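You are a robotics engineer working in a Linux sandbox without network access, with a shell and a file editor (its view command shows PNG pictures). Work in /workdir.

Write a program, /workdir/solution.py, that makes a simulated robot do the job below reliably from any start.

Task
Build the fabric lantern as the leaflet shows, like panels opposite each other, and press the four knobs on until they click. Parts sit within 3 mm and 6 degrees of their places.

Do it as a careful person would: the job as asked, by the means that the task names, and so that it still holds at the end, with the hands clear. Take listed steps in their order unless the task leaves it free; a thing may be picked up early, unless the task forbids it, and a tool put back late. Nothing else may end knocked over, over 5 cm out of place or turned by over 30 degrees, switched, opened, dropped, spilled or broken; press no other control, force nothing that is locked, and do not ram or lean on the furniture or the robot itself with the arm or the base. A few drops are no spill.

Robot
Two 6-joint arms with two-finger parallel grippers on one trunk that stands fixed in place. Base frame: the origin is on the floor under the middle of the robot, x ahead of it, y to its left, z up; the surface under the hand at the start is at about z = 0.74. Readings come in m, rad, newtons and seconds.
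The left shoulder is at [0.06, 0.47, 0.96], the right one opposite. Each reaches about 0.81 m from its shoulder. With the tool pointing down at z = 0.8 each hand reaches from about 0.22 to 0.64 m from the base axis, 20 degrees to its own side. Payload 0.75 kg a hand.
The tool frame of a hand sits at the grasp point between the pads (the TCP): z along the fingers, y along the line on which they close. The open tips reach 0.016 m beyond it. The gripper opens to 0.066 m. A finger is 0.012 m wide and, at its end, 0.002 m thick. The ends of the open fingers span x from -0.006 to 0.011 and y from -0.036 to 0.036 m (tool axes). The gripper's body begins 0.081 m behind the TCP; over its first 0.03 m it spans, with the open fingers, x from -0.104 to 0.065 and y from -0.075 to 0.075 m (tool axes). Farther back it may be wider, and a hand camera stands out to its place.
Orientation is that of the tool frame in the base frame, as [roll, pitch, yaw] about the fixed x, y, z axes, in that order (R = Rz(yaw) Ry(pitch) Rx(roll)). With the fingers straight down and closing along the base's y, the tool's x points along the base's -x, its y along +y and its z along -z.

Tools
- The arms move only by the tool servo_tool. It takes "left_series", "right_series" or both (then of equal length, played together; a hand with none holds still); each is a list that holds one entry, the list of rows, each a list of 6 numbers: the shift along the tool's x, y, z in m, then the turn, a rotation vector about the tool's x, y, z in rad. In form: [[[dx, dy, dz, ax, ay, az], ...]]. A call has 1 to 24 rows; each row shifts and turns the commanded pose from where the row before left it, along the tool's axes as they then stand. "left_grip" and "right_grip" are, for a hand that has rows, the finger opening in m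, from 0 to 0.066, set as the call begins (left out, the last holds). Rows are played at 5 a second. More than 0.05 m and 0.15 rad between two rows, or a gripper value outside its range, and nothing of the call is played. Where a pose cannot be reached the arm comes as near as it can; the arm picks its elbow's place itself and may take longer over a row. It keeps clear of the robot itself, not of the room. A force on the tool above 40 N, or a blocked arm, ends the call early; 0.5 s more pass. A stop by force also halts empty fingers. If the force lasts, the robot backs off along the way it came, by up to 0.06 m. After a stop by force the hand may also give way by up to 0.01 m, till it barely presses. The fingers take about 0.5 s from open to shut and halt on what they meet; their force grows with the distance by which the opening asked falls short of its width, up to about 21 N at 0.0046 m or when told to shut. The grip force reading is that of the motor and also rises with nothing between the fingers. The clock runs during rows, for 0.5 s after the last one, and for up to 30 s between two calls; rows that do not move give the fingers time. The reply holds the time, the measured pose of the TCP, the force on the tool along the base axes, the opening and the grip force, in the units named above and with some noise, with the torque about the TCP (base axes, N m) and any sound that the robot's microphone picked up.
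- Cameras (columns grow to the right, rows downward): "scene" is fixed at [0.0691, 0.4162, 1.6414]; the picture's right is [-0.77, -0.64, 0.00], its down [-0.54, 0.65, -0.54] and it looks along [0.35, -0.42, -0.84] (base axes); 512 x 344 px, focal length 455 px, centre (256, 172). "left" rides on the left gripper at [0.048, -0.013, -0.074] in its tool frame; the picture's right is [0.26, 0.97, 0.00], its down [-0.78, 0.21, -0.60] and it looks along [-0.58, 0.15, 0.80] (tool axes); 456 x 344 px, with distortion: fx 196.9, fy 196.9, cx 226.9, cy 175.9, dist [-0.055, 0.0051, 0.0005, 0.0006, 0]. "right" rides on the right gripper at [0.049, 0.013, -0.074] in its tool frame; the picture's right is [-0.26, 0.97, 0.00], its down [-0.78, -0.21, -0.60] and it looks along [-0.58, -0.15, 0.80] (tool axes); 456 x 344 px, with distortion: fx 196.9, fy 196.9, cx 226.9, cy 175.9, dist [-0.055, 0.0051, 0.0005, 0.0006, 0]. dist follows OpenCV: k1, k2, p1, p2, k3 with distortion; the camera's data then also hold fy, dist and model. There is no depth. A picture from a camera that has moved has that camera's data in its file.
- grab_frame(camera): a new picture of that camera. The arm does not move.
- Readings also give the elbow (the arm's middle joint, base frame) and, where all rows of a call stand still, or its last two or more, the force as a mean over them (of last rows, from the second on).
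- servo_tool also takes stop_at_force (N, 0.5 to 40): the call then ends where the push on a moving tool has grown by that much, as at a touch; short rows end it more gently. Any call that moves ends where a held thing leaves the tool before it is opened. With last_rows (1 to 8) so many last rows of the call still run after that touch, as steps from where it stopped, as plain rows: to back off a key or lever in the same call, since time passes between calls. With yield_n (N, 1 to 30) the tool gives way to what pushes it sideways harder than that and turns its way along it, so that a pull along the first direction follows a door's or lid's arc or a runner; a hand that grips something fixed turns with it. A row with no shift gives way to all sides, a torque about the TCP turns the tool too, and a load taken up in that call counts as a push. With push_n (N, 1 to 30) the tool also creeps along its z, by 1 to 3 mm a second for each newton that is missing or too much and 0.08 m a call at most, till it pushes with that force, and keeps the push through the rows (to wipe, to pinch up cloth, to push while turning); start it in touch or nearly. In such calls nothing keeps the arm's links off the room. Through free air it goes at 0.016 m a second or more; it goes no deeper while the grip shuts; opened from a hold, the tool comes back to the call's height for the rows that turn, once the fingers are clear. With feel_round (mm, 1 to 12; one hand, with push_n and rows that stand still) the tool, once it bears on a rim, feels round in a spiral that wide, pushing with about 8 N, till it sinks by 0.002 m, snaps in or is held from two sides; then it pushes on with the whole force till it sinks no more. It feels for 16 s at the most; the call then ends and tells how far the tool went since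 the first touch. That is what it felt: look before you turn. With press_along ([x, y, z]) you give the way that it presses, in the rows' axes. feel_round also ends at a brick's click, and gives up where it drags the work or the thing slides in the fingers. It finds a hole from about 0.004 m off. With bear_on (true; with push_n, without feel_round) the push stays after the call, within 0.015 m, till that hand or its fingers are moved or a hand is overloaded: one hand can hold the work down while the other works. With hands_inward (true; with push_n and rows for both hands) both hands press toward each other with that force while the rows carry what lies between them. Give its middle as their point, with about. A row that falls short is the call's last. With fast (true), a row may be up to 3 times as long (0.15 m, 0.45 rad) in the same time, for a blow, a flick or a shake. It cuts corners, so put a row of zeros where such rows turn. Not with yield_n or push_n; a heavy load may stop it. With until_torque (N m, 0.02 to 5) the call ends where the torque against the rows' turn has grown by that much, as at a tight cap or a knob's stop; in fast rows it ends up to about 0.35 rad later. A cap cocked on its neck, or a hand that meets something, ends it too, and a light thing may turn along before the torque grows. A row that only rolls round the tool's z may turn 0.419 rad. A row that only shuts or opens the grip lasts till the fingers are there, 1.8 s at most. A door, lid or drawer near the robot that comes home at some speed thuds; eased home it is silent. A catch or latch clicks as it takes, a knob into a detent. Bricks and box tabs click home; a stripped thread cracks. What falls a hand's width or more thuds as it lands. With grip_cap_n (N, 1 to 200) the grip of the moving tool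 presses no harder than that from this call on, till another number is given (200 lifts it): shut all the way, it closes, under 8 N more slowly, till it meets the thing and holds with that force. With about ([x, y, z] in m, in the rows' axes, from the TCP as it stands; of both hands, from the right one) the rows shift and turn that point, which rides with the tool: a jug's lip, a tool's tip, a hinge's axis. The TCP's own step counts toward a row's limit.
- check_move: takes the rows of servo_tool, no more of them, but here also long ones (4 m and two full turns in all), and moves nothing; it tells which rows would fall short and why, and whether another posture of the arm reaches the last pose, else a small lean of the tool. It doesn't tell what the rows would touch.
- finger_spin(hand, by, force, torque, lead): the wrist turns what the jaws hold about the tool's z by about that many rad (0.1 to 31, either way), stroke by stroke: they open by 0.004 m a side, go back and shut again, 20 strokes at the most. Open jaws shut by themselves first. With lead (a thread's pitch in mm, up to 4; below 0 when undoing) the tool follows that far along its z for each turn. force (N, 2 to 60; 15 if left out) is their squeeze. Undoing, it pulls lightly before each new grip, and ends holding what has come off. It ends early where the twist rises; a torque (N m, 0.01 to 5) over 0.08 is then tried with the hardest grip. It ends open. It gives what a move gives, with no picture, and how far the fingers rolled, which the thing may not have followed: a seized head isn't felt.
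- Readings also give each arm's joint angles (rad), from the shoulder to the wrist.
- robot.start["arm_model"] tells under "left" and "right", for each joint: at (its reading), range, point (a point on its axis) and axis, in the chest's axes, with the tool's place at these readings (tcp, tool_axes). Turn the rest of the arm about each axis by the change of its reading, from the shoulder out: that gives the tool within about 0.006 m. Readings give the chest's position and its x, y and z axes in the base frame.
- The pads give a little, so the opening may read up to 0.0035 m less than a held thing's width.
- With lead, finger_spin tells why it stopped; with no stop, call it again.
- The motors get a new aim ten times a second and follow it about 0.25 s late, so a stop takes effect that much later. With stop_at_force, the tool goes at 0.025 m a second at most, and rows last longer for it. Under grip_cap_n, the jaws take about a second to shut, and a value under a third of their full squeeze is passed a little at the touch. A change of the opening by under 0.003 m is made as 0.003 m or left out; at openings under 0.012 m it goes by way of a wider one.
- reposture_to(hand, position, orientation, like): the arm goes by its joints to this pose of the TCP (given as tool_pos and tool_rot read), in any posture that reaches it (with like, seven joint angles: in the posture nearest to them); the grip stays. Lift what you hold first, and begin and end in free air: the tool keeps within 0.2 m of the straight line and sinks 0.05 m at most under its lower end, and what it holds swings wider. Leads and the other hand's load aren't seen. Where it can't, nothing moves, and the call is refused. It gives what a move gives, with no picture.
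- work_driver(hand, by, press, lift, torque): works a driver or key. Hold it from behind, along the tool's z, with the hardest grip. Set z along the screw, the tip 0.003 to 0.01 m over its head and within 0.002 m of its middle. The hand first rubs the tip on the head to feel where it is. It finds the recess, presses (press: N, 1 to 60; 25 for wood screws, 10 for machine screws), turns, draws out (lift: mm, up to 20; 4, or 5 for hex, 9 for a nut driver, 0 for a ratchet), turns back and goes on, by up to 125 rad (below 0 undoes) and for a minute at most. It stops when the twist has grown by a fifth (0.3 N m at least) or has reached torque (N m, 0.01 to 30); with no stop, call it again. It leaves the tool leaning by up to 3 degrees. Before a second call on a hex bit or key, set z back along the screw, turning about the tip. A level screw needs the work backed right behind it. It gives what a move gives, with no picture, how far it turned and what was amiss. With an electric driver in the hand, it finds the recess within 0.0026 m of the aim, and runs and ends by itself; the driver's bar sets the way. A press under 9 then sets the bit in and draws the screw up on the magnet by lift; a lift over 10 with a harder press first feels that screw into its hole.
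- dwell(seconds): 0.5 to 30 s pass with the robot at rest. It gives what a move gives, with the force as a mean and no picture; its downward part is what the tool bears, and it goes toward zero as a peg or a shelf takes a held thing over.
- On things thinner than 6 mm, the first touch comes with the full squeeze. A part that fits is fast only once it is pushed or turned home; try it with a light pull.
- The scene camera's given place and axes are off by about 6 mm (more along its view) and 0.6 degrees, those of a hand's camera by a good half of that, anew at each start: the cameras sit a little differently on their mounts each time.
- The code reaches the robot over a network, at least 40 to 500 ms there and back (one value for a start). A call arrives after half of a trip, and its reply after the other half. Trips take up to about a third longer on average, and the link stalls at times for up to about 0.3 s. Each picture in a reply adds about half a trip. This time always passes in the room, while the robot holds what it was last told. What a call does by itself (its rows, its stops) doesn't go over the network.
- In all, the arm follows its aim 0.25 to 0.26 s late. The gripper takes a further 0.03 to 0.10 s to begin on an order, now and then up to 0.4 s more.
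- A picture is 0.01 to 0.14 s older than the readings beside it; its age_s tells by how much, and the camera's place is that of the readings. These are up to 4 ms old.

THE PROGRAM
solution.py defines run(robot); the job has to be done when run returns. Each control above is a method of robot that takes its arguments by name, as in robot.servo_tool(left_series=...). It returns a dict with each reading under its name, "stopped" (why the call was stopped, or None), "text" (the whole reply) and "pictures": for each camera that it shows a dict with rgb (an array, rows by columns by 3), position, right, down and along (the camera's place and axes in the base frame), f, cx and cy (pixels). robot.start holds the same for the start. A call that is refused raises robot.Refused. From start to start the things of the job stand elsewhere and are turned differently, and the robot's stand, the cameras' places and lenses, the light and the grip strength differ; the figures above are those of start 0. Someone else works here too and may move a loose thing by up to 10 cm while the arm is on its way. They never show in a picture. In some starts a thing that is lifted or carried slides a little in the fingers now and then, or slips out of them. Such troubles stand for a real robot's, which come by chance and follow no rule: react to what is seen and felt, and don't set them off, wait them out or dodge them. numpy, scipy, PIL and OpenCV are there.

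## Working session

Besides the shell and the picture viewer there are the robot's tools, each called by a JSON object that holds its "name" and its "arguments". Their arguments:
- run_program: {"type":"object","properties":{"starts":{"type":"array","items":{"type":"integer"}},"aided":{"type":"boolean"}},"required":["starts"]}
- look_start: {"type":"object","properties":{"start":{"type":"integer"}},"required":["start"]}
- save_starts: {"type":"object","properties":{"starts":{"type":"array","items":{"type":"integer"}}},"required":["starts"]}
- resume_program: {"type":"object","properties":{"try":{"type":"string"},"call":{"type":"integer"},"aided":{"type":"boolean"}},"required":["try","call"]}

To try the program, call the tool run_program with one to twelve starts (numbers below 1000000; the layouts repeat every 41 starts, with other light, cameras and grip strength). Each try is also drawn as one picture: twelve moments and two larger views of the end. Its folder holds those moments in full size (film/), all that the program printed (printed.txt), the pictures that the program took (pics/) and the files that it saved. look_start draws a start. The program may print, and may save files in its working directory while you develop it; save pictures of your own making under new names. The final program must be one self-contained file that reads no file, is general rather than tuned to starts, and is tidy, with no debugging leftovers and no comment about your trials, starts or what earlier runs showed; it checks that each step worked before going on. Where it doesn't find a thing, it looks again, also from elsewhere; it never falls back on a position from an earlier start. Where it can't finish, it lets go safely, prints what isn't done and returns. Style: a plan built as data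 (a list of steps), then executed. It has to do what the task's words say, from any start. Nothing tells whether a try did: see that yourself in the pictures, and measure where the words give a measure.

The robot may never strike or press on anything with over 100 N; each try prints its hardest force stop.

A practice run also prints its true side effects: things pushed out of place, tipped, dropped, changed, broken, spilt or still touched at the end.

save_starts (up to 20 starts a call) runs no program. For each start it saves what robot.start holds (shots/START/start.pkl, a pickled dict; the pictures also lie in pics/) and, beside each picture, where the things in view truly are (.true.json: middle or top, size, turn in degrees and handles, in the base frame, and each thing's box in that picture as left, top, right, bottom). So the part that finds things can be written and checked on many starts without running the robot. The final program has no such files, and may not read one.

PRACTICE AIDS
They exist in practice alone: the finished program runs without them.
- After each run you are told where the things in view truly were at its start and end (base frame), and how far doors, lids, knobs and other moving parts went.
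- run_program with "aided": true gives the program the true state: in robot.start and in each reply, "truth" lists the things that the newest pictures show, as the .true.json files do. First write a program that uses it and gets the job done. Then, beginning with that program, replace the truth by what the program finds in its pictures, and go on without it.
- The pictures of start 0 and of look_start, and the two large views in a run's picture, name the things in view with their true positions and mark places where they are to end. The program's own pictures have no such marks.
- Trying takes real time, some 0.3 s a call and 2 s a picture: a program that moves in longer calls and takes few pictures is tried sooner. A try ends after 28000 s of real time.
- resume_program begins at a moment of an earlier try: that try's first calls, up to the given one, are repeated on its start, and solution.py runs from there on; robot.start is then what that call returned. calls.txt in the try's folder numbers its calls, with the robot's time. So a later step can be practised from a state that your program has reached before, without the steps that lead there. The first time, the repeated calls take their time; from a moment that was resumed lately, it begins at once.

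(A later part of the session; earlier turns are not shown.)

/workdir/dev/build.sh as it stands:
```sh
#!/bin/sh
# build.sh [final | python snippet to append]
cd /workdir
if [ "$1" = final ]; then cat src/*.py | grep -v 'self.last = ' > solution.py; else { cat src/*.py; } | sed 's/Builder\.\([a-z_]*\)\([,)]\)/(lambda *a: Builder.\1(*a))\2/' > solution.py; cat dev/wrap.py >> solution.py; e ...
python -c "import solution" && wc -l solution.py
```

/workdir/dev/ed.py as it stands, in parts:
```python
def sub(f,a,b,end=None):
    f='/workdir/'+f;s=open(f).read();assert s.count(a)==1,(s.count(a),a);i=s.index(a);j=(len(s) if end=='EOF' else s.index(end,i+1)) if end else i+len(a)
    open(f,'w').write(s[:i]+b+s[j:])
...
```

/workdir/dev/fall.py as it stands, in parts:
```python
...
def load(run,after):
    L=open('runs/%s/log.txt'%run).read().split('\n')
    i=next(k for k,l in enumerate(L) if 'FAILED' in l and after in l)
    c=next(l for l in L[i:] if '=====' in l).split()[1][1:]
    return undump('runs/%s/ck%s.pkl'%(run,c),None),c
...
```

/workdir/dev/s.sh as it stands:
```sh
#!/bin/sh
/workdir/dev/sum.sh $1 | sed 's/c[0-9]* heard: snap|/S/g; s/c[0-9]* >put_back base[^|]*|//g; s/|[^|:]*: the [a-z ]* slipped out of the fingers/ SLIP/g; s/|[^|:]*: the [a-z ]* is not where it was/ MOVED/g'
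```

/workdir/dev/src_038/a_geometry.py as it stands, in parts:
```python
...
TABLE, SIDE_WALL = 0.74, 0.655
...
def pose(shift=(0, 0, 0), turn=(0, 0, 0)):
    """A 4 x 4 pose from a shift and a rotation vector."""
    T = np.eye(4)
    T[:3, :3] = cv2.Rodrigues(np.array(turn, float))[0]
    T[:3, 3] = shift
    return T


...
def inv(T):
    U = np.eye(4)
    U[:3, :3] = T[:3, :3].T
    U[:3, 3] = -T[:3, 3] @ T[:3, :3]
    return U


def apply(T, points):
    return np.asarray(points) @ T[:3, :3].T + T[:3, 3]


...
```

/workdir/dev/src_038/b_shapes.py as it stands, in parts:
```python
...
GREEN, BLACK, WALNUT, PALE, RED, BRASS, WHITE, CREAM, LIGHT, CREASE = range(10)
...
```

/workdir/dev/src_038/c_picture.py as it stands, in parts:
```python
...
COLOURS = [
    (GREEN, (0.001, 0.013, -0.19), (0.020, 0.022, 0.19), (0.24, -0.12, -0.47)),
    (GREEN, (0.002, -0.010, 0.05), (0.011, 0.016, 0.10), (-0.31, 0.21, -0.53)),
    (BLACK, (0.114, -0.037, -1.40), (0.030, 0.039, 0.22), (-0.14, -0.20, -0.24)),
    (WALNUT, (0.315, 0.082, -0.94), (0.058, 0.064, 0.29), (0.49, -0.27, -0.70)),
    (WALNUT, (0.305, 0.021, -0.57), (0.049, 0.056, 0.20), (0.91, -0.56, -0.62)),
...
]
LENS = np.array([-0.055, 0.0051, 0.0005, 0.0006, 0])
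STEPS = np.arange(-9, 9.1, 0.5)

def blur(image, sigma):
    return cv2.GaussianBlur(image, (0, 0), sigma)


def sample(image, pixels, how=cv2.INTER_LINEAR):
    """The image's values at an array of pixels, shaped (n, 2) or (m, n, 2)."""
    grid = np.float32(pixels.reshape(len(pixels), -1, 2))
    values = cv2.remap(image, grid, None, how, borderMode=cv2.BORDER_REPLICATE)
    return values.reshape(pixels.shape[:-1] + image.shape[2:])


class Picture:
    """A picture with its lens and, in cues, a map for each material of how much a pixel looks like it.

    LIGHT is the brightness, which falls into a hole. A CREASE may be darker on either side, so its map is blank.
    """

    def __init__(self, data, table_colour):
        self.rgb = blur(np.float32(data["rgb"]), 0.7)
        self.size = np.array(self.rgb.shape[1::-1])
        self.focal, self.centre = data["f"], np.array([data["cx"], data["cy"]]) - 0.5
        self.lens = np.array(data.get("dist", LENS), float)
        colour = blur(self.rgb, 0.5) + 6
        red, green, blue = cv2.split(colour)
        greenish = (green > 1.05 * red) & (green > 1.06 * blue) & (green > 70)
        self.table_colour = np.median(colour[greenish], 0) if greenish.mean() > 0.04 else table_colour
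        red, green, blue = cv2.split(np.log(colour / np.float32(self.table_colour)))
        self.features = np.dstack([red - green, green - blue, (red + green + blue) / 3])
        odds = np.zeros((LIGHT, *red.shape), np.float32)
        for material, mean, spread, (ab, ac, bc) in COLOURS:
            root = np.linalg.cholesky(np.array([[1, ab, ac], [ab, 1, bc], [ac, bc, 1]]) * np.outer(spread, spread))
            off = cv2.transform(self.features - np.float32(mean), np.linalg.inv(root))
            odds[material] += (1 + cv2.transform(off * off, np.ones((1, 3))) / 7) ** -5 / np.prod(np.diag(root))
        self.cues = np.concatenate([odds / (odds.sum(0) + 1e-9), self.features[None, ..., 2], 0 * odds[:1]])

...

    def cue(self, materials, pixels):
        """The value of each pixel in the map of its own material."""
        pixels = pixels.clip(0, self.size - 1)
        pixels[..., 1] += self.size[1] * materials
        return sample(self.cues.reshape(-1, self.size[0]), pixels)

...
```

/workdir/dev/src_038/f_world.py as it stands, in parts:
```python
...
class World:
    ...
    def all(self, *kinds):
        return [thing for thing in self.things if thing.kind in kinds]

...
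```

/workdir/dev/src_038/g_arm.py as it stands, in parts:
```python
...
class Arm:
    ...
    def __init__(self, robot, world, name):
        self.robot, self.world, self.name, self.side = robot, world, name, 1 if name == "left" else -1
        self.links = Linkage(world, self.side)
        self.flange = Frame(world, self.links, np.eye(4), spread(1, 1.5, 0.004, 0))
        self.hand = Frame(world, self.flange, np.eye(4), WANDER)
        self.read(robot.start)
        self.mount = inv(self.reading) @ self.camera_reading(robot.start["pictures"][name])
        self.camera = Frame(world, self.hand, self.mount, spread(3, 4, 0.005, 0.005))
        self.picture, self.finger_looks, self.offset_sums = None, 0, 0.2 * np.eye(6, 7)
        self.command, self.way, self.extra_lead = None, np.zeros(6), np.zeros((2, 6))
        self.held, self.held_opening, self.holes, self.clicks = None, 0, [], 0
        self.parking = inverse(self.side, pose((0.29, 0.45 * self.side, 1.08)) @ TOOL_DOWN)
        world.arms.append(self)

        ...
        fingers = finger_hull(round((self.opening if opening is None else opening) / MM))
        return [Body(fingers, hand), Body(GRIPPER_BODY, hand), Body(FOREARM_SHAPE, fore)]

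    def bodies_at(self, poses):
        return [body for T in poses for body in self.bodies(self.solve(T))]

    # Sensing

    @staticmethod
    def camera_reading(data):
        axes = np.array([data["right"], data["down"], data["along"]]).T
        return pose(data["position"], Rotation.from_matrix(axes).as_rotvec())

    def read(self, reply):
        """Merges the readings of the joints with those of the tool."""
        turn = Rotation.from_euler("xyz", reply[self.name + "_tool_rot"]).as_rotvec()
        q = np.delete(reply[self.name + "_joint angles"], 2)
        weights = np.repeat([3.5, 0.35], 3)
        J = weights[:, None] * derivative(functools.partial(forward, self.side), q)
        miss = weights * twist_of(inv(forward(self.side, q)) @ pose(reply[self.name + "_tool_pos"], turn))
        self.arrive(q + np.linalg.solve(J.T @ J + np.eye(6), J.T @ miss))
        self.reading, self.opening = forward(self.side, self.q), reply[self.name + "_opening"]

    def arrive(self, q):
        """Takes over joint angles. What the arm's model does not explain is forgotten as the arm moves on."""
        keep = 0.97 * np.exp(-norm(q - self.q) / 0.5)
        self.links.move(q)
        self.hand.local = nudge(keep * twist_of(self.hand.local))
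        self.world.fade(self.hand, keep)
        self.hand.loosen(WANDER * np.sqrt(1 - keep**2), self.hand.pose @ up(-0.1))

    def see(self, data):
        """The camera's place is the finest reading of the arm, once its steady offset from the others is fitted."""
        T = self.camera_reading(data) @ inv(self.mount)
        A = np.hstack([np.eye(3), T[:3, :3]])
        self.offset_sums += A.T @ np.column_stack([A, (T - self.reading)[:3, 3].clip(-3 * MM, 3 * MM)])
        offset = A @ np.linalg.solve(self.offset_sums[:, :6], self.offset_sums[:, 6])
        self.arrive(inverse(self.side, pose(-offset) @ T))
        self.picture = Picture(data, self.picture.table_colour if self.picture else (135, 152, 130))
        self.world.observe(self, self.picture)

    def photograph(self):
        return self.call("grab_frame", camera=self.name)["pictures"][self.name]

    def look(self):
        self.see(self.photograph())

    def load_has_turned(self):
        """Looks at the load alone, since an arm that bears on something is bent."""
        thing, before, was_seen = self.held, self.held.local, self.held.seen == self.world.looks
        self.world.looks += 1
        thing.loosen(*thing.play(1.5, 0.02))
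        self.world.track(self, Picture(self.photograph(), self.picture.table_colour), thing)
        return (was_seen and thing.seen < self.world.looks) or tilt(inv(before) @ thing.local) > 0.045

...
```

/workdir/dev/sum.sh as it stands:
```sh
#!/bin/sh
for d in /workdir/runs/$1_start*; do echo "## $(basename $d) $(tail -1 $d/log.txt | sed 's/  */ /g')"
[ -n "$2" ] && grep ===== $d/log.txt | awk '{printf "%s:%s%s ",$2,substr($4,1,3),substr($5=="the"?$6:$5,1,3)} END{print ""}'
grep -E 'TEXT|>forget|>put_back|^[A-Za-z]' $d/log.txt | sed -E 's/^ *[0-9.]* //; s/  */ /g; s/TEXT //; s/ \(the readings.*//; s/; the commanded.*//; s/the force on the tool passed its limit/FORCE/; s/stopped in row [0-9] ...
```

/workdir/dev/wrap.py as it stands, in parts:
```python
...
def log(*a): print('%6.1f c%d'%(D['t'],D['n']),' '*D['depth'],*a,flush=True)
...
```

```bash
cd /workdir && cat > /tmp/e.py <<'EOF'
exec(open('dev/ed.py').read())
sub(C, '''class Picture:
''', '''def camera_reading(data):
    axes = np.array([data["right"], data["down"], data["along"]]).T
    return pose(data["position"], Rotation.from_matrix(axes).as_rotvec())


class Lens:
    def __init__(self, data):
        self.size = np.array(np.shape(data["rgb"])[1::-1])
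        self.focal, self.centre = data["f"], np.array([data["cx"], data["cy"]]) - 0.5
        self.distortion = np.array(data.get("dist", DISTORTION), float)

    def project(self, points):
        depth = np.maximum(points[..., 2], 1e-3)
        x, y = (points[..., 0] / depth).clip(-3, 3), (points[..., 1] / depth).clip(-3, 3)
        k1, k2, p1, p2 = self.distortion[:4]
        r = np.minimum(x * x + y * y, 4)
        gain = 1 + r * (k1 + k2 * r) + 2 * (p1 * y + p2 * x)
        return np.stack([x * gain + p2 * r, y * gain + p1 * r], -1) * self.focal + self.centre

    def rays(self, pixels):
        rays = np.ones((len(pixels), 3))
        rays[:, :2] = (pixels - self.centre) / self.focal
        for _ in range(5):
            rays[:, :2] += (pixels - self.project(rays)) * 1.08 / self.focal
        return rays

    def shows(self, pixels, border=3):
        return np.all((pixels > border) & (pixels < self.size - 1 - border), -1)


def colour_of_table(data):
    """How a camera renders the table: the commonest hue in a picture of the table's middle."""
    middle = list(itertools.product(np.linspace(0.3, 0.55, 25), np.linspace(-0.5, 0.4, 80), [TABLE]))
    lens = Lens(data)
    pixels = lens.project(apply(inv(camera_reading(data)), middle))
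    colours = sample(blur(np.float32(data["rgb"]), 1.5) + HAZE, pixels[lens.shows(pixels)])
    colours = colours[colours[:, 1] > DIM]
    hues = np.diff(np.log(colours))
    alike = cdist(hues, hues) < 0.04
    return np.median(colours[alike[alike.sum(1).argmax()]], 0)


class Picture(Lens):
''')
sub(C, '''        self.rgb = blur(np.float32(data["rgb"]), 0.7)
''', '''        super().__init__(data)
        self.rgb = blur(np.float32(data["rgb"]), 0.7)
        colour = blur(self.rgb, 0.5) + HAZE
        red, green, blue = cv2.split(colour / table_colour)
        greenish = (green > 0.935 * red) & (green > 0.91 * blue) & (colour[..., 1] > DIM)
        if greenish.mean() > 0.04:
            table_colour = np.median(colour[greenish], 0)
        red, green, blue = cv2.split(np.log(colour / table_colour))
        features = np.dstack([red - green, green - blue, (red + green + blue) / 3])
        odds = np.zeros((LIGHT, *red.shape), np.float32)
        for material, mean, spreads, (ab, ac, bc) in COLOURS:
            root = np.linalg.cholesky(np.array([[1, ab, ac], [ab, 1, bc], [ac, bc, 1]]) * np.outer(spreads, spreads))
            off = cv2.transform(features - np.float32(mean), np.linalg.inv(root))
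            odds[material] += (1 + cv2.transform(off * off, np.ones((1, 3))) / 7) ** -5 / np.prod(np.diag(root))
        self.cues = np.concatenate([odds / (odds.sum(0) + 1e-9), features[None, ..., 2], 0 * odds[:1]])

''', '''    def cue(self, materials, pixels):''')
sub(C, '''LENS = np.array([-0.055, 0.0051, 0.0005, 0.0006, 0])
''', '''# In grey levels: what is added to calm the grain of dark pixels, and what the table is brighter than.
HAZE, DIM = 6, 70
DISTORTION = (-0.055, 0.0051, 0.0005, 0.0006, 0)
''')
sub(G, '''    @staticmethod
    def camera_reading(data):
''', '', '''    def read(self, reply):''')
s=open(G).read().replace('self.camera_reading(','camera_reading(');open(G,'w').write(s)
sub(G, '''Picture(data, self.picture.table_colour if self.picture else (135, 152, 130))''', '''Picture(data, self.table_colour)''')
sub(G, '''Picture(self.photograph(), self.picture.table_colour)''', '''Picture(self.photograph(), self.table_colour)''')
sub(G, '''        self.picture, self.finger_looks,''', '''        self.table_colour = colour_of_table(robot.start["pictures"][name])
        self.picture, self.finger_looks,''')
EOF
cat dev/ed.py; python /tmp/e.py; grep -n "\.features\|\.lens\b\|LENS\|table_colour" src/*.py | cut -c1-140; sed -n 70,100p src/c_picture.py; sed -n 88,98p src/g_arm.py
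```

```text
def sub(f,a,b,end=None):
    f='/workdir/'+f;s=open(f).read();assert s.count(a)==1,(s.count(a),a);i=s.index(a);j=(len(s) if end=='EOF' else s.index(end,i+1)) if end else i+len(a)
    open(f,'w').write(s[:i]+b+s[j:])
A,B,C,D,E,F,G,H,I,J=['src/'+n+'.py' for n in 'a_geometry b_shapes c_picture d_frames e_finding f_world g_arm h_planning i_builder j_plan'.split()]
src/c_picture.py:86:    def __init__(self, data, table_colour):
src/c_picture.py:90:        red, green, blue = cv2.split(colour / table_colour)
src/c_picture.py:93:            table_colour = np.median(colour[greenish], 0)
src/c_picture.py:94:        red, green, blue = cv2.split(np.log(colour / table_colour))
src/g_arm.py:65:        self.table_colour = colour_of_table(robot.start["pictures"][name])
src/g_arm.py:120:        self.picture = Picture(data, self.table_colour)
src/g_arm.py:134:        self.world.track(self, Picture(self.photograph(), self.table_colour), thing)
    middle = list(itertools.product(np.linspace(0.3, 0.55, 25), np.linspace(-0.5, 0.4, 80), [TABLE]))
    lens = Lens(data)
    pixels = lens.project(apply(inv(camera_reading(data)), middle))
    colours = sample(blur(np.float32(data["rgb"]), 1.5) + HAZE, pixels[lens.shows(pixels)])
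    colours = colours[colours[:, 1] > DIM]
    hues = np.diff(np.log(colours))
    alike = cdist(hues, hues) < 0.04
    return np.median(colours[alike[alike.sum(1).argmax()]], 0)


class Picture(Lens):
    """A picture with its lens and, in cues, a map for each material of how much a pixel looks like it.

    LIGHT is the brightness, which falls into a hole. A CREASE may be darker on either side, so its map is blank.
    """

    def __init__(self, data, table_colour):
        super().__init__(data)
        self.rgb = blur(np.float32(data["rgb"]), 0.7)
        colour = blur(self.rgb, 0.5) + HAZE
        red, green, blue = cv2.split(colour / table_colour)
        greenish = (green > 0.935 * red) & (green > 0.91 * blue) & (colour[..., 1] > DIM)
        if greenish.mean() > 0.04:
            table_colour = np.median(colour[greenish], 0)
        red, green, blue = cv2.split(np.log(colour / table_colour))
        features = np.dstack([red - green, green - blue, (red + green + blue) / 3])
        odds = np.zeros((LIGHT, *red.shape), np.float32)
        for material, mean, spreads, (ab, ac, bc) in COLOURS:
            root = np.linalg.cholesky(np.array([[1, ab, ac], [ab, 1, bc], [ac, bc, 1]]) * np.outer(spreads, spreads))
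            off = cv2.transform(features - np.float32(mean), np.linalg.inv(root))
            odds[material] += (1 + cv2.transform(off * off, np.ones((1, 3))) / 7) ** -5 / np.prod(np.diag(root))
        return [Body(fingers, hand), Body(GRIPPER_BODY, hand), Body(FOREARM_SHAPE, fore)]

    def bodies_at(self, poses):
        return [body for T in poses for body in self.bodies(self.solve(T))]

    # Sensing

    def read(self, reply):
        """Merges the readings of the joints with those of the tool."""
        turn = Rotation.from_euler("xyz", reply[self.name + "_tool_rot"]).as_rotvec()
        q = np.delete(reply[self.name + "_joint angles"], 2)
```

```bash
cd /workdir && cat > /tmp/cast.py <<'EOF'
import glob,sys,json,re
for _f in sorted(glob.glob('/workdir/src/[abc]*.py')): exec(compile(open(_f).read(),_f,'exec'))
np.set_printoptions(precision=3,suppress=True,linewidth=200)
PAL=np.array([(0,200,0),(0,0,0),(40,70,130),(120,190,240),(0,0,255),(0,255,255),(255,255,255),(255,180,180)],'u1')
S={}
for d in sorted(glob.glob('runs/0*_start*'))+glob.glob('shots/*'):
    n=int(re.findall(r'\d+',d)[-1])
    if glob.glob(d+'/pics/000_left.png') and (n not in S or 'shots' in d): S[n]=d
R=[];IM=[]
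for n,d in S.items():
  for h in('left','right'):
    f=f'{d}/pics/000_{h}.png';j=json.load(open(f[:-3]+'json'));im=cv2.imread(f);j['rgb']=im[...,::-1];j.setdefault('f',j.get('fx'))
    t=colour_of_table(j);p=Picture(j,t);lab=p.cues[:8].argmax(0)
    pts=np.array(list(itertools.product(np.linspace(0.3, 0.55, 25), np.linspace(-0.5, 0.4, 80), [TABLE])))
    px=p.project(apply(inv(camera_reading(j)),pts));px=px[p.shows(px)];v=sample(p.rgb,px)[:,1]>64
    dark=p.rgb[...,1]<np.quantile(p.rgb[...,1],.2)
    R.append([n,h=='left',*np.log([t[1]/t[0],t[1]/t[2]]),t[1],v.sum(),(sample(p.cues[GREEN],px)[v]>.5).mean(),(lab[dark]==BLACK).mean()]);IM.append(np.vstack([im,PAL[lab]]))
R=np.array(R);print(len(R),t.dtype,p.cues.dtype)
q=[0,.01,.05,.5,.95,.99,1]
for i,k in enumerate('gr gb g n tablefrac blackfrac'.split(),2): print(k,np.quantile(R[:,i],q),R[:,i].std().round(3))
pick=[*np.argsort(R[:,2])[:2],R[:,2].argmax(),R[:,3].argmin(),R[:,6].argmin(),R[:,7].argmin()];print(R[pick])
cv2.imwrite('v/a.png',cv2.resize(np.hstack([IM[i] for i in pick]),None,fx=.55,fy=.55,interpolation=cv2.INTER_AREA))
EOF
OMP_NUM_THREADS=1 python /tmp/cast.py
```

```text
204 float32 float32
gr [0.021 0.045 0.062 0.108 0.156 0.179 0.211] 0.028
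gb [0.05  0.086 0.116 0.156 0.189 0.205 0.239] 0.025
g [121.543 130.223 139.186 159.698 183.951 194.067 207.962] 14.195
n [ 515.    759.03  862.35 1112.   1303.1  1391.58 1400.  ] 143.587
tablefrac [0.609 0.617 0.66  0.771 0.902 0.943 0.959] 0.07
blackfrac [0.782 0.807 0.848 0.949 0.996 0.998 0.999] 0.05
[[1005.       0.       0.021    0.187  182.714 1274.       0.774    0.922]
 [ 200.       0.       0.025    0.239  161.262 1129.       0.852    0.933]
 [ 143.       1.       0.211    0.085  142.538 1035.       0.711    0.994]
 [   4.       0.       0.08     0.05   147.705 1070.       0.829    0.921]
 [  10.       1.       0.137    0.155  146.343 1129.       0.609    0.992]
 [ 141.       0.       0.102    0.159  132.839  839.       0.75     0.782]]
```

View /workdir/v/a.png

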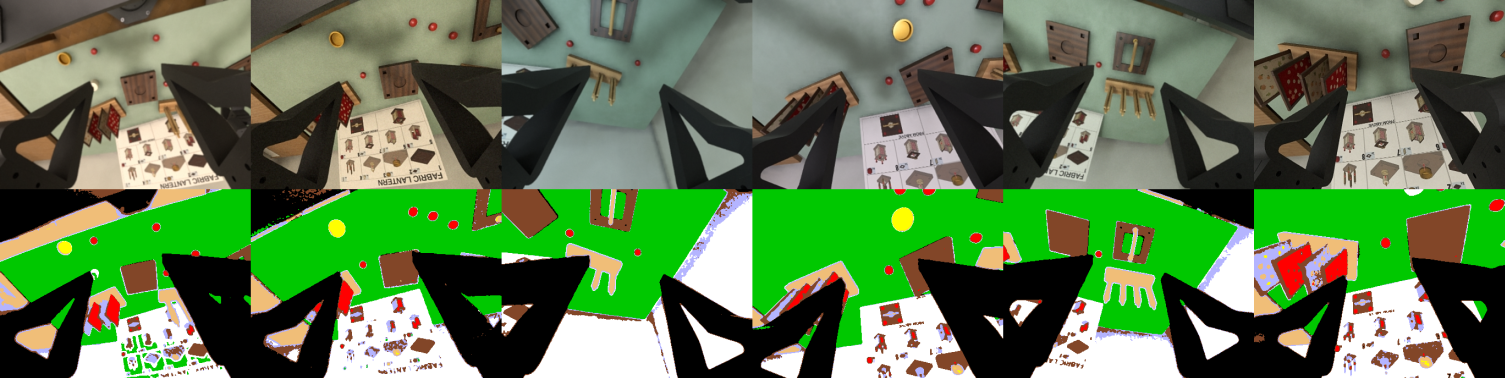

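```bash
cd /workdir && cat > /tmp/e.py <<'EOF'
exec(open('dev/ed.py').read())
sub(C, '''# In grey levels: what is added to calm the grain of dark pixels, and what the table is brighter than.
HAZE, DIM = 6, 70
''', '''# In grey levels: what is added to calm the grain of dark pixels, and what is too dark or too bright for the table.
HAZE, DIM, GLARE = 6, 70, 240
''')
sub(C, '''        self.cues = np.concatenate(''', '''        odds[GREEN] *= self.rgb[..., 0] < GLARE
        self.cues = np.concatenate(''')
EOF
python /tmp/e.py; OMP_NUM_THREADS=1 python /tmp/cast.py | sed -n 6,7p; dev/build.sh '' && rm -rf dev/src_039 && cp -r src dev/src_039; awk 'length > 120 {print FILENAME": "FNR": "length}' src/*.py
```

```text
tablefrac [0.609 0.617 0.66  0.771 0.902 0.943 0.959] 0.07
blackfrac [0.782 0.807 0.848 0.949 0.996 0.998 0.999] 0.05
2387 solution.py
```

{"name": "run_program", "arguments": {"starts": [200,1005,205,206,207,208,209,210,211,212,213,214]}}

```text
start 200: the program ran to its end; ended at 1054 s after 586 calls; force stops 0; side effects: none; picture: runs/040_start200/film.png
truly, at the start (base frame, m): lantern base middle [0.447, -0.033, 0.752], turned 174.0 degrees; brass candle cup middle [0.248, -0.187, 0.75], turned 150.0 degrees; battery candle middle [0.453, 0.101, 0.769], turned 151.0 degrees; grooved post middle [0.549, 0.351, 0.835], turned 156.0 degrees; red lantern panel middle [0.45, -0.25, 0.815], turned 8.0 degrees; grooved post middle [0.528, 0.303, 0.835], turned 66.0 degrees; cream lantern panel middle [0.456, -0.291, 0.815], turned 8.0 degrees; grooved post middle [0.507, 0.256, 0.835], turned 66.0 degrees; red lantern panel middle [0.462, -0.339, 0.815], turned 8.0 degrees; grooved post middle [0.486, 0.208, 0.835], turned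 156.0 degrees; cream lantern panel middle [0.47, -0.393, 0.815], turned 8.0 degrees; lantern top frame middle [0.309, 0.285, 0.768], turned -179.0 degrees; red knob middle [0.301, 0.093, 0.749], turned -34.0 degrees; red knob middle [0.386, -0.157, 0.749], turned -152.0 degrees; red knob middle [0.342, 0.154, 0.749], turned -75.0 degrees; red knob middle [0.274, 0.039, 0.749], turned -158.0 degrees
truly, at the end (base frame, m): lantern base middle [0.287, -0.068, 0.752], turned -159.0 degrees; brass candle cup middle [0.287, -0.069, 0.767], turned -176.0 degrees; battery candle middle [0.288, -0.069, 0.79], turned 101.0 degrees; grooved post middle [0.352, -0.096, 0.835], turned 111.0 degrees; red lantern panel middle [0.269, -0.021, 0.833], turned 21.0 degrees; grooved post middle [0.222, -0.039, 0.835], turned -69.0 degrees; cream lantern panel middle [0.334, -0.05, 0.833], turned 111.0 degrees; grooved post middle [0.316, -0.003, 0.836], turned -159.0 degrees; red lantern panel middle [0.306, -0.115, 0.833], turned 22.0 degrees; grooved post middle [0.259, -0.133, 0.836], turned 21.0 degrees; cream lantern panel middle [0.24, -0.085, 0.833], turned 111.0 degrees; lantern top frame middle [0.287, -0.068, 0.932], turned 22.0 degrees; red knob middle [0.222, -0.039, 0.923], turned 83.0 degrees; red knob middle [0.259, -0.133, 0.923], turned -89.0 degrees; red knob middle [0.352, -0.096, 0.923], turned 1.0 degrees; panel block middle [0.46, -0.318, 0.752], turned -82.0 degrees

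start 1005: the program ran to its end; ended at 1071 s after 563 calls; force stops 0; side effects: none; picture: runs/040_start1005/film.png
truly, at the start (base frame, m): lantern base middle [0.457, -0.099, 0.752], turned -2.0 degrees; brass candle cup middle [0.261, -0.335, 0.75], turned -104.0 degrees; battery candle middle [0.385, -0.272, 0.769], turned 157.0 degrees; grooved post middle [0.593, 0.152, 0.835], turned 175.0 degrees; red lantern panel middle [0.535, -0.233, 0.815], turned 13.0 degrees; grooved post middle [0.589, 0.1, 0.835], turned 85.0 degrees; cream lantern panel middle [0.544, -0.273, 0.815], turned 13.0 degrees; grooved post middle [0.584, 0.048, 0.835], turned 85.0 degrees; red lantern panel middle [0.555, -0.32, 0.815], turned 13.0 degrees; grooved post middle [0.58, -0.003, 0.835], turned 175.0 degrees; cream lantern panel middle [0.567, -0.373, 0.815], turned 13.0 degrees; lantern top frame middle [0.509, 0.301, 0.768], turned -68.0 degrees; red knob middle [0.283, -0.01, 0.749], turned 114.0 degrees; red knob middle [0.463, 0.011, 0.749], turned 22.0 degrees; red knob middle [0.268, -0.224, 0.749], turned -41.0 degrees; red knob middle [0.409, 0.124, 0.749], turned 1.0 degrees
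truly, at the end (base frame, m): lantern base middle [0.297, -0.084, 0.752], turned 21.0 degrees; grooved post middle [0.326, -0.019, 0.835], turned -159.0 degrees; red lantern panel middle [0.279, -0.037, 0.833], turned 21.0 degrees; grooved post middle [0.233, -0.055, 0.835], turned -69.0 degrees; cream lantern panel middle [0.344, -0.065, 0.833], turned 111.0 degrees; grooved post middle [0.269, -0.148, 0.835], turned 21.0 degrees; red lantern panel middle [0.315, -0.13, 0.833], turned 21.0 degrees; grooved post middle [0.362, -0.113, 0.835], turned 111.0 degrees; lantern top frame middle [0.297, -0.084, 0.932], turned -159.0 degrees; red knob middle [0.269, -0.148, 0.923], turned 97.0 degrees; red knob middle [0.233, -0.055, 0.923], turned 2.0 degrees; red knob middle [0.362, -0.113, 0.923], turned 55.0 degrees; red knob middle [0.326, -0.019, 0.923], turned -32.0 degrees; panel block middle [0.55, -0.3, 0.752], turned -77.0 degrees

start 205: the program ran to its end; ended at 1127 s after 595 calls; force stops 0; side effects: none; picture: runs/040_start205/film.png
truly, at the start (base frame, m): lantern base middle [0.305, -0.101, 0.752], turned -2.0 degrees; brass candle cup middle [0.335, 0.053, 0.75], turned 78.0 degrees; battery candle middle [0.493, -0.084, 0.769], turned 92.0 degrees; grooved post middle [0.518, 0.323, 0.835], turned 174.0 degrees; red lantern panel middle [0.44, -0.256, 0.815], turned -16.0 degrees; grooved post middle [0.513, 0.271, 0.835], turned 84.0 degrees; cream lantern panel middle [0.429, -0.296, 0.815], turned -16.0 degrees; grooved post middle [0.507, 0.22, 0.835], turned 84.0 degrees; red lantern panel middle [0.416, -0.342, 0.815], turned -16.0 degrees; grooved post middle [0.502, 0.168, 0.835], turned 174.0 degrees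; cream lantern panel middle [0.401, -0.394, 0.815], turned -16.0 degrees; lantern top frame middle [0.291, 0.261, 0.768], turned -20.0 degrees; red knob middle [0.261, 0.048, 0.749], turned -30.0 degrees; red knob middle [0.412, 0.026, 0.749], turned -135.0 degrees; red knob middle [0.538, -0.03, 0.749], turned -31.0 degrees; red knob middle [0.246, -0.252, 0.749], turned -173.0 degrees
truly, at the end (base frame, m): lantern base middle [0.292, -0.064, 0.752], turned 20.0 degrees; grooved post middle [0.356, -0.093, 0.836], turned 110.0 degrees; red lantern panel middle [0.275, -0.017, 0.833], turned 20.0 degrees; grooved post middle [0.263, -0.128, 0.835], turned 20.0 degrees; cream lantern panel middle [0.339, -0.046, 0.833], turned 110.0 degrees; grooved post middle [0.228, -0.035, 0.836], turned -69.0 degrees; red lantern panel middle [0.309, -0.111, 0.833], turned 20.0 degrees; grooved post middle [0.322, 0.0, 0.835], turned -160.0 degrees; cream lantern panel middle [0.245, -0.081, 0.833], turned 110.0 degrees; lantern top frame middle [0.292, -0.064, 0.932], turned -160.0 degrees; red knob middle [0.263, -0.128, 0.923], turned 55.0 degrees; red knob middle [0.322, 0.0, 0.923], turned -110.0 degrees; red knob middle [0.228, -0.035, 0.923], turned -66.0 degrees; red knob middle [0.356, -0.093, 0.923], turned -47.0 degrees; panel block middle [0.421, -0.322, 0.752], turned -106.0 degrees; post block middle [0.511, 0.246, 0.752], turned -96.0 degrees

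start 206: the program ran to its end; ended at 1039 s after 545 calls; force stops 0; side effects: none; picture: runs/040_start206/film.png
truly, at the start (base frame, m): lantern base middle [0.573, -0.004, 0.752], turned -155.0 degrees; brass candle cup middle [0.342, -0.187, 0.75], turned -90.0 degrees; battery candle middle [0.393, -0.363, 0.769], turned -171.0 degrees; grooved post middle [0.597, 0.301, 0.835], turned -178.0 degrees; red lantern panel middle [0.539, -0.263, 0.815], turned 4.0 degrees; grooved post middle [0.598, 0.249, 0.835], turned 92.0 degrees; cream lantern panel middle [0.541, -0.304, 0.815], turned 4.0 degrees; grooved post middle [0.6, 0.197, 0.835], turned 92.0 degrees; red lantern panel middle [0.544, -0.352, 0.815], turned 4.0 degrees; grooved post middle [0.602, 0.145, 0.835], turned -178.0 degrees; cream lantern panel middle [0.548, -0.406, 0.815], turned 4.0 degrees; lantern top frame middle [0.44, 0.257, 0.768], turned -20.0 degrees; red knob middle [0.442, 0.048, 0.749], turned -119.0 degrees; red knob middle [0.437, -0.053, 0.749], turned 135.0 degrees; red knob middle [0.595, -0.192, 0.749], turned -137.0 degrees; red knob middle [0.429, 0.13, 0.749], turned -138.0 degrees
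truly, at the end (base frame, m): lantern base middle [0.348, -0.068, 0.752], turned -154.0 degrees; grooved post middle [0.371, -0.001, 0.835], turned -155.0 degrees; red lantern panel middle [0.326, -0.022, 0.833], turned 26.0 degrees; grooved post middle [0.281, -0.045, 0.835], turned -64.0 degrees; cream lantern panel middle [0.393, -0.045, 0.833], turned 116.0 degrees; grooved post middle [0.325, -0.134, 0.835], turned 26.0 degrees; red lantern panel middle [0.37, -0.112, 0.833], turned 26.0 degrees; grooved post middle [0.415, -0.09, 0.835], turned 116.0 degrees; cream lantern panel middle [0.303, -0.09, 0.833], turned 116.0 degrees; lantern top frame middle [0.347, -0.067, 0.932], turned -154.0 degrees; red knob middle [0.371, -0.001, 0.923], turned -154.0 degrees; red knob middle [0.325, -0.134, 0.923], turned -100.0 degrees; red knob middle [0.281, -0.045, 0.923], turned -164.0 degrees; panel block middle [0.543, -0.331, 0.752], turned -86.0 degrees

start 207: the program ran to its end; ended at 1183 s after 595 calls; force stops 0; side effects: none; picture: runs/040_start207/film.png
truly, at the start (base frame, m): lantern base middle [0.439, -0.079, 0.752], turned -96.0 degrees; brass candle cup middle [0.335, -0.244, 0.75], turned -40.0 degrees; battery candle middle [0.462, 0.061, 0.769], turned -67.0 degrees; grooved post middle [0.492, 0.34, 0.835], turned 175.0 degrees; red lantern panel middle [0.505, -0.263, 0.815], turned -23.0 degrees; grooved post middle [0.487, 0.288, 0.835], turned 85.0 degrees; cream lantern panel middle [0.489, -0.302, 0.815], turned -23.0 degrees; grooved post middle [0.483, 0.237, 0.835], turned 85.0 degrees; red lantern panel middle [0.471, -0.346, 0.815], turned -23.0 degrees; grooved post middle [0.478, 0.185, 0.835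], turned 175.0 degrees; cream lantern panel middle [0.45, -0.396, 0.815], turned -23.0 degrees; lantern top frame middle [0.343, 0.265, 0.768], turned 98.0 degrees; red knob middle [0.268, -0.088, 0.749], turned 69.0 degrees; red knob middle [0.33, 0.008, 0.749], turned 72.0 degrees; red knob middle [0.304, 0.06, 0.749], turned 112.0 degrees; red knob middle [0.417, 0.127, 0.749], turned -89.0 degrees
truly, at the end (base frame, m): lantern base middle [0.289, -0.069, 0.752], turned -69.0 degrees; grooved post middle [0.354, -0.097, 0.836], turned 111.0 degrees; red lantern panel middle [0.271, -0.022, 0.833], turned 21.0 degrees; grooved post middle [0.225, -0.04, 0.836], turned -69.0 degrees; cream lantern panel middle [0.336, -0.05, 0.833], turned 111.0 degrees; grooved post middle [0.318, -0.004, 0.835], turned -159.0 degrees; red lantern panel middle [0.308, -0.115, 0.833], turned 21.0 degrees; grooved post middle [0.261, -0.133, 0.835], turned 21.0 degrees; lantern top frame middle [0.289, -0.069, 0.932], turned -159.0 degrees; red knob middle [0.225, -0.04, 0.923], turned 158.0 degrees; red knob middle [0.261, -0.133, 0.923], turned 95.0 degrees; red knob middle [0.354, -0.097, 0.923], turned 116.0 degrees; red knob middle [0.318, -0.004, 0.923], turned -108.0 degrees; panel block middle [0.479, -0.327, 0.752], turned -113.0 degrees; post block middle [0.484, 0.263, 0.752], turned -95.0 degrees

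start 208: the program ran to its end; ended at 983 s after 566 calls; force stops 0; side effects: none; picture: runs/040_start208/film.png
truly, at the start (base frame, m): lantern base middle [0.311, -0.286, 0.752], turned 9.0 degrees; brass candle cup middle [0.522, -0.069, 0.75], turned 32.0 degrees; battery candle middle [0.606, 0.077, 0.769], turned 21.0 degrees; grooved post middle [0.567, 0.379, 0.835], turned -168.0 degrees; red lantern panel middle [0.558, -0.185, 0.815], turned -29.0 degrees; grooved post middle [0.577, 0.328, 0.835], turned 102.0 degrees; cream lantern panel middle [0.538, -0.221, 0.815], turned -29.0 degrees; grooved post middle [0.588, 0.277, 0.835], turned 102.0 degrees; red lantern panel middle [0.515, -0.263, 0.815], turned -29.0 degrees; grooved post middle [0.598, 0.226, 0.835], turned -168.0 degrees; cream lantern panel middle [0.489, -0.311, 0.815], turned -29.0 degrees; lantern top frame middle [0.489, 0.06, 0.768], turned 92.0 degrees; red knob middle [0.469, 0.215, 0.749], turned -141.0 degrees; red knob middle [0.367, 0.046, 0.749], turned -74.0 degrees; red knob middle [0.36, 0.102, 0.749], turned 68.0 degrees; red knob middle [0.432, 0.367, 0.749], turned -69.0 degrees
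truly, at the end (base frame, m): lantern base middle [0.301, -0.075, 0.752], turned 22.0 degrees; grooved post middle [0.329, -0.009, 0.835], turned -158.0 degrees; red lantern panel middle [0.282, -0.028, 0.833], turned 22.0 degrees; grooved post middle [0.236, -0.047, 0.835], turned -68.0 degrees; cream lantern panel middle [0.348, -0.055, 0.833], turned 112.0 degrees; grooved post middle [0.274, -0.14, 0.835], turned 22.0 degrees; red lantern panel middle [0.32, -0.12, 0.833], turned 22.0 degrees; grooved post middle [0.366, -0.102, 0.835], turned 112.0 degrees; lantern top frame middle [0.301, -0.074, 0.932], turned 22.0 degrees; red knob middle [0.329, -0.009, 0.923], turned 180.0 degrees; red knob middle [0.366, -0.102, 0.923], turned -9.0 degrees; red knob middle [0.236, -0.047, 0.923], turned 42.0 degrees; red knob middle [0.274, -0.14, 0.923], turned 54.0 degrees

start 209: the program ran to its end; ended at 1005 s after 557 calls; force stops 0; side effects: none; picture: runs/040_start209/film.png
truly, at the start (base frame, m): lantern base middle [0.506, -0.028, 0.752], turned 104.0 degrees; brass candle cup middle [0.362, -0.092, 0.75], turned 8.0 degrees; battery candle middle [0.241, -0.029, 0.769], turned -20.0 degrees; grooved post middle [0.54, 0.309, 0.835], turned 170.0 degrees; red lantern panel middle [0.481, -0.291, 0.815], turned 8.0 degrees; grooved post middle [0.532, 0.258, 0.835], turned 80.0 degrees; cream lantern panel middle [0.487, -0.332, 0.815], turned 8.0 degrees; grooved post middle [0.523, 0.206, 0.835], turned 80.0 degrees; red lantern panel middle [0.493, -0.379, 0.815], turned 8.0 degrees; grooved post middle [0.515, 0.155, 0.835], turned 170.0 degrees; cream lantern panel middle [0.501, -0.433, 0.815], turned 8.0 degrees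; lantern top frame middle [0.309, 0.165, 0.768], turned 73.0 degrees; red knob middle [0.317, -0.029, 0.749], turned 123.0 degrees; red knob middle [0.304, -0.088, 0.749], turned -49.0 degrees; red knob middle [0.482, -0.143, 0.749], turned 93.0 degrees; red knob middle [0.444, 0.096, 0.749], turned -167.0 degrees
truly, at the end (base frame, m): lantern base middle [0.29, -0.069, 0.752], turned 111.0 degrees; grooved post middle [0.355, -0.098, 0.835], turned 111.0 degrees; red lantern panel middle [0.272, -0.022, 0.833], turned 21.0 degrees; grooved post middle [0.261, -0.133, 0.836], turned 21.0 degrees; cream lantern panel middle [0.336, -0.051, 0.833], turned 111.0 degrees; grooved post middle [0.225, -0.04, 0.835], turned -69.0 degrees; red lantern panel middle [0.307, -0.116, 0.833], turned 21.0 degrees; grooved post middle [0.319, -0.004, 0.836], turned -159.0 degrees; cream lantern panel middle [0.243, -0.086, 0.833], turned 111.0 degrees; lantern top frame middle [0.29, -0.069, 0.932], turned -159.0 degrees; red knob middle [0.225, -0.04, 0.923], turned 104.0 degrees; red knob middle [0.261, -0.133, 0.923], turned -34.0 degrees; red knob middle [0.355, -0.098, 0.923], turned 147.0 degrees; red knob middle [0.319, -0.005, 0.923], turned -170.0 degrees; panel block middle [0.49, -0.359, 0.752], turned -82.0 degrees

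start 210: the program ran to its end; ended at 1145 s after 556 calls; force stops 0; side effects: none; picture: runs/040_start210/film.png
truly, at the start (base frame, m): lantern base middle [0.523, -0.056, 0.752], turned -33.0 degrees; brass candle cup middle [0.455, -0.554, 0.75], turned 87.0 degrees; battery candle middle [0.286, -0.132, 0.769], turned 151.0 degrees; grooved post middle [0.577, 0.261, 0.835], turned -170.0 degrees; red lantern panel middle [0.452, -0.291, 0.815], turned 1.0 degrees; grooved post middle [0.586, 0.209, 0.835], turned 100.0 degrees; cream lantern panel middle [0.453, -0.333, 0.815], turned 1.0 degrees; grooved post middle [0.595, 0.158, 0.835], turned 100.0 degrees; red lantern panel middle [0.454, -0.381, 0.815], turned 1.0 degrees; grooved post middle [0.605, 0.107, 0.835], turned -170.0 degrees; cream lantern panel middle [0.455, -0.435, 0.815], turned 1.0 degrees; lantern top frame middle [0.437, 0.303, 0.768], turned 13.0 degrees; red knob middle [0.373, 0.057, 0.749], turned -74.0 degrees; red knob middle [0.398, -0.105, 0.749], turned 159.0 degrees; red knob middle [0.273, 0.163, 0.749], turned -140.0 degrees; red knob middle [0.574, -0.226, 0.749], turned -129.0 degrees
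truly, at the end (base frame, m): lantern base middle [0.3, -0.069, 0.752], turned 22.0 degrees; brass candle cup middle [0.299, -0.069, 0.767], turned 136.0 degrees; battery candle middle [0.3, -0.069, 0.79], turned -165.0 degrees; grooved post middle [0.328, -0.004, 0.835], turned -158.0 degrees; red lantern panel middle [0.281, -0.023, 0.833], turned 22.0 degrees; grooved post middle [0.235, -0.041, 0.835], turned -69.0 degrees; cream lantern panel middle [0.346, -0.05, 0.833], turned 112.0 degrees; grooved post middle [0.272, -0.134, 0.835], turned 22.0 degrees; red lantern panel middle [0.319, -0.115, 0.833], turned 22.0 degrees; grooved post middle [0.365, -0.096, 0.835], turned 112.0 degrees; cream lantern panel middle [0.253, -0.087, 0.833], turned 112.0 degrees; lantern top frame middle [0.299, -0.069, 0.932], turned -158.0 degrees; red knob middle [0.327, -0.004, 0.923], turned -66.0 degrees; red knob middle [0.235, -0.041, 0.923], turned 21.0 degrees; red knob middle [0.272, -0.134, 0.923], turned -72.0 degrees; panel block middle [0.454, -0.36, 0.752], turned -89.0 degrees

start 211: the program ran to its end; ended at 987 s after 555 calls; force stops 0; side effects: none; picture: runs/040_start211/film.png
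truly, at the start (base frame, m): lantern base middle [0.474, -0.084, 0.752], turned -94.0 degrees; brass candle cup middle [0.346, -0.135, 0.75], turned -128.0 degrees; battery candle middle [0.42, 0.041, 0.769], turned -103.0 degrees; grooved post middle [0.571, 0.307, 0.835], turned -169.0 degrees; red lantern panel middle [0.528, -0.25, 0.815], turned -34.0 degrees; grooved post middle [0.581, 0.256, 0.835], turned 101.0 degrees; cream lantern panel middle [0.505, -0.284, 0.815], turned -34.0 degrees; grooved post middle [0.59, 0.205, 0.835], turned 101.0 degrees; red lantern panel middle [0.478, -0.324, 0.815], turned -34.0 degrees; grooved post middle [0.6, 0.154, 0.835], turned -169.0 degrees; cream lantern panel middle [0.447, -0.369, 0.815], turned -34.0 degrees; lantern top frame middle [0.394, 0.205, 0.768], turned -145.0 degrees; red knob middle [0.281, -0.051, 0.749], turned -16.0 degrees; red knob middle [0.472, 0.055, 0.749], turned -171.0 degrees; red knob middle [0.554, 0.017, 0.749], turned 1.0 degrees; red knob middle [0.607, -0.058, 0.749], turned -129.0 degrees
truly, at the end (base frame, m): lantern base middle [0.299, -0.064, 0.752], turned -66.0 degrees; grooved post middle [0.324, 0.002, 0.835], turned -156.0 degrees; red lantern panel middle [0.278, -0.018, 0.833], turned 24.0 degrees; grooved post middle [0.233, -0.038, 0.835], turned -67.0 degrees; cream lantern panel middle [0.345, -0.044, 0.833], turned 114.0 degrees; grooved post middle [0.273, -0.129, 0.835], turned 23.0 degrees; red lantern panel middle [0.319, -0.109, 0.833], turned 24.0 degrees; grooved post middle [0.365, -0.089, 0.835], turned 113.0 degrees; cream lantern panel middle [0.253, -0.084, 0.833], turned 114.0 degrees; lantern top frame middle [0.299, -0.064, 0.932],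 turned -156.0 degrees; red knob middle [0.273, -0.129, 0.923], turned 167.0 degrees; red knob middle [0.324, 0.002, 0.923], turned -4.0 degrees; red knob middle [0.233, -0.038, 0.923], turned -135.0 degrees; panel block middle [0.49, -0.307, 0.752], turned -124.0 degrees

start 212: the program ran to its end; ended at 904 s after 524 calls; force stops 0; side effects: none; picture: runs/040_start212/film.png
truly, at the start (base frame, m): lantern base middle [0.45, -0.047, 0.752], turned -65.0 degrees; brass candle cup middle [0.348, 0.101, 0.75], turned -134.0 degrees; battery candle middle [0.301, -0.015, 0.769], turned 13.0 degrees; grooved post middle [0.516, 0.334, 0.835], turned -167.0 degrees; red lantern panel middle [0.402, -0.23, 0.815], turned -31.0 degrees; grooved post middle [0.528, 0.283, 0.835], turned 103.0 degrees; cream lantern panel middle [0.38, -0.266, 0.815], turned -31.0 degrees; grooved post middle [0.539, 0.232, 0.835], turned 103.0 degrees; red lantern panel middle [0.356, -0.308, 0.815], turned -31.0 degrees; grooved post middle [0.551, 0.181, 0.835], turned -167.0 degrees; cream lantern panel middle [0.328, -0.354, 0.815], turned -31.0 degrees; lantern top frame middle [0.301, 0.337, 0.768], turned -72.0 degrees; red knob middle [0.262, -0.073, 0.749], turned 111.0 degrees; red knob middle [0.45, 0.12, 0.749], turned 106.0 degrees; red knob middle [0.213, 0.17, 0.749], turned 142.0 degrees; red knob middle [0.518, 0.085, 0.749], turned -3.0 degrees
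truly, at the end (base frame, m): lantern base middle [0.286, -0.068, 0.752], turned -68.0 degrees; grooved post middle [0.351, -0.096, 0.836], turned 112.0 degrees; red lantern panel middle [0.267, -0.022, 0.833], turned 22.0 degrees; grooved post middle [0.258, -0.133, 0.835], turned 22.0 degrees; cream lantern panel middle [0.332, -0.049, 0.833], turned 112.0 degrees; grooved post middle [0.221, -0.04, 0.836], turned -68.0 degrees; red lantern panel middle [0.304, -0.115, 0.833], turned 22.0 degrees; grooved post middle [0.314, -0.003, 0.835], turned -158.0 degrees; lantern top frame middle [0.286, -0.068, 0.932], turned 22.0 degrees; red knob middle [0.351, -0.096, 0.923], turned -136.0 degrees; red knob middle [0.314, -0.003, 0.923], turned 104.0 degrees; red knob middle [0.221, -0.04, 0.923], turned -101.0 degrees; red knob middle [0.258, -0.133, 0.923], turned -45.0 degrees; panel block middle [0.366, -0.29, 0.752], turned -121.0 degrees

start 213: the program ran to its end; ended at 1050 s after 557 calls; force stops 0; side effects: none; picture: runs/040_start213/film.png
truly, at the start (base frame, m): lantern base middle [0.39, -0.084, 0.752], turned -95.0 degrees; brass candle cup middle [0.521, -0.127, 0.75], turned -58.0 degrees; battery candle middle [0.249, -0.197, 0.769], turned 15.0 degrees; grooved post middle [0.501, 0.296, 0.835], turned 172.0 degrees; red lantern panel middle [0.329, -0.291, 0.815], turned -4.0 degrees; grooved post middle [0.494, 0.244, 0.835], turned 82.0 degrees; cream lantern panel middle [0.326, -0.332, 0.815], turned -4.0 degrees; grooved post middle [0.487, 0.193, 0.835], turned 82.0 degrees; red lantern panel middle [0.323, -0.38, 0.815], turned -4.0 degrees; grooved post middle [0.48, 0.141, 0.835], turned 172.0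 degrees; cream lantern panel middle [0.319, -0.434, 0.815], turned -4.0 degrees; lantern top frame middle [0.278, 0.272, 0.768], turned -80.0 degrees; red knob middle [0.338, -0.193, 0.749], turned -39.0 degrees; red knob middle [0.239, -0.037, 0.749], turned -141.0 degrees; red knob middle [0.262, 0.019, 0.749], turned -139.0 degrees; red knob middle [0.43, 0.07, 0.749], turned 23.0 degrees
truly, at the end (base frame, m): lantern base middle [0.292, -0.07, 0.752], turned -69.0 degrees; grooved post middle [0.357, -0.099, 0.835], turned 111.0 degrees; red lantern panel middle [0.274, -0.024, 0.833], turned 21.0 degrees; grooved post middle [0.263, -0.135, 0.835], turned 21.0 degrees; cream lantern panel middle [0.339, -0.052, 0.833], turned 111.0 degrees; grooved post middle [0.227, -0.042, 0.836], turned -69.0 degrees; red lantern panel middle [0.31, -0.118, 0.833], turned 21.0 degrees; grooved post middle [0.321, -0.006, 0.836], turned -159.0 degrees; cream lantern panel middle [0.245, -0.088, 0.833], turned 111.0 degrees; lantern top frame middle [0.292, -0.07, 0.932], turned 21.0 degrees; red knob middle [0.263, -0.135, 0.923], turned -37.0 degrees; red knob middle [0.357, -0.099, 0.923], turned -19.0 degrees; red knob middle [0.227, -0.042, 0.923], turned 70.0 degrees; red knob middle [0.321, -0.006, 0.923], turned 12.0 degrees; panel block middle [0.324, -0.359, 0.752], turned -94.0 degrees; post block middle [0.49, 0.219, 0.752], turned -99.0 degrees

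start 214: the program ran to its end; ended at 961 s after 516 calls; force stops 0; side effects: none; picture: runs/040_start214/film.png
truly, at the start (base frame, m): lantern base middle [0.363, -0.075, 0.752], turned 149.0 degrees; brass candle cup middle [0.228, -0.22, 0.75], turned 106.0 degrees; battery candle middle [0.257, 0.106, 0.769], turned 99.0 degrees; grooved post middle [0.491, 0.346, 0.835], turned 177.0 degrees; red lantern panel middle [0.379, -0.251, 0.815], turned -13.0 degrees; grooved post middle [0.488, 0.294, 0.835], turned 87.0 degrees; cream lantern panel middle [0.37, -0.292, 0.815], turned -13.0 degrees; grooved post middle [0.485, 0.242, 0.835], turned 87.0 degrees; red lantern panel middle [0.359, -0.339, 0.815], turned -13.0 degrees; grooved post middle [0.483, 0.19, 0.835], turned 177.0 degrees; cream lantern panel middle [0.347, -0.392, 0.815], turned -13.0 degrees; lantern top frame middle [0.24, 0.237, 0.768], turned 104.0 degrees; red knob middle [0.427, 0.096, 0.749], turned -143.0 degrees; red knob middle [0.497, 0.067, 0.749], turned 48.0 degrees; panel block middle [0.364, -0.319, 0.752], turned -103.0 degrees; post block middle [0.487, 0.268, 0.752], turned -93.0 degrees
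truly, at the end (base frame, m): lantern base middle [0.284, -0.063, 0.752], turned 112.0 degrees; grooved post middle [0.311, 0.002, 0.835], turned -157.0 degrees; red lantern panel middle [0.265, -0.017, 0.833], turned 22.0 degrees; grooved post middle [0.219, -0.036, 0.835], turned -68.0 degrees; cream lantern panel middle [0.33, -0.045, 0.833], turned 113.0 degrees; grooved post middle [0.257, -0.129, 0.835], turned 22.0 degrees; red lantern panel middle [0.304, -0.109, 0.833], turned 22.0 degrees; grooved post middle [0.35, -0.09, 0.835], turned 112.0 degrees; cream lantern panel middle [0.238, -0.083, 0.833], turned 113.0 degrees; lantern top frame middle [0.284, -0.063, 0.932], turned -158.0 degrees; red knob middle [0.311, 0.002, 0.923], turned -155.0 degrees; red knob middle [0.219, -0.036, 0.923], turned 27.0 degrees; red knob middle [0.257, -0.129, 0.923], turned -77.0 degrees; panel block middle [0.364, -0.319, 0.752], turned -103.0 degrees; post block middle [0.487, 0.268, 0.752], turned -93.0 degrees
```

```bash
cd /workdir && dev/s.sh 039; grep -c "heard: snap" runs/039*/log.txt | tr '\n' ' ' | sed 's/runs.039_start//g; s/.log.txt//g'
```

```text
## 039_start* 
tail: cannot open '/workdir/runs/039_start*/log.txt' for reading: No such file or directory
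grep: /workdir/runs/039_start*/log.txt: No such file or directory
grep: runs/039*/log.txt: No such file or directory
```

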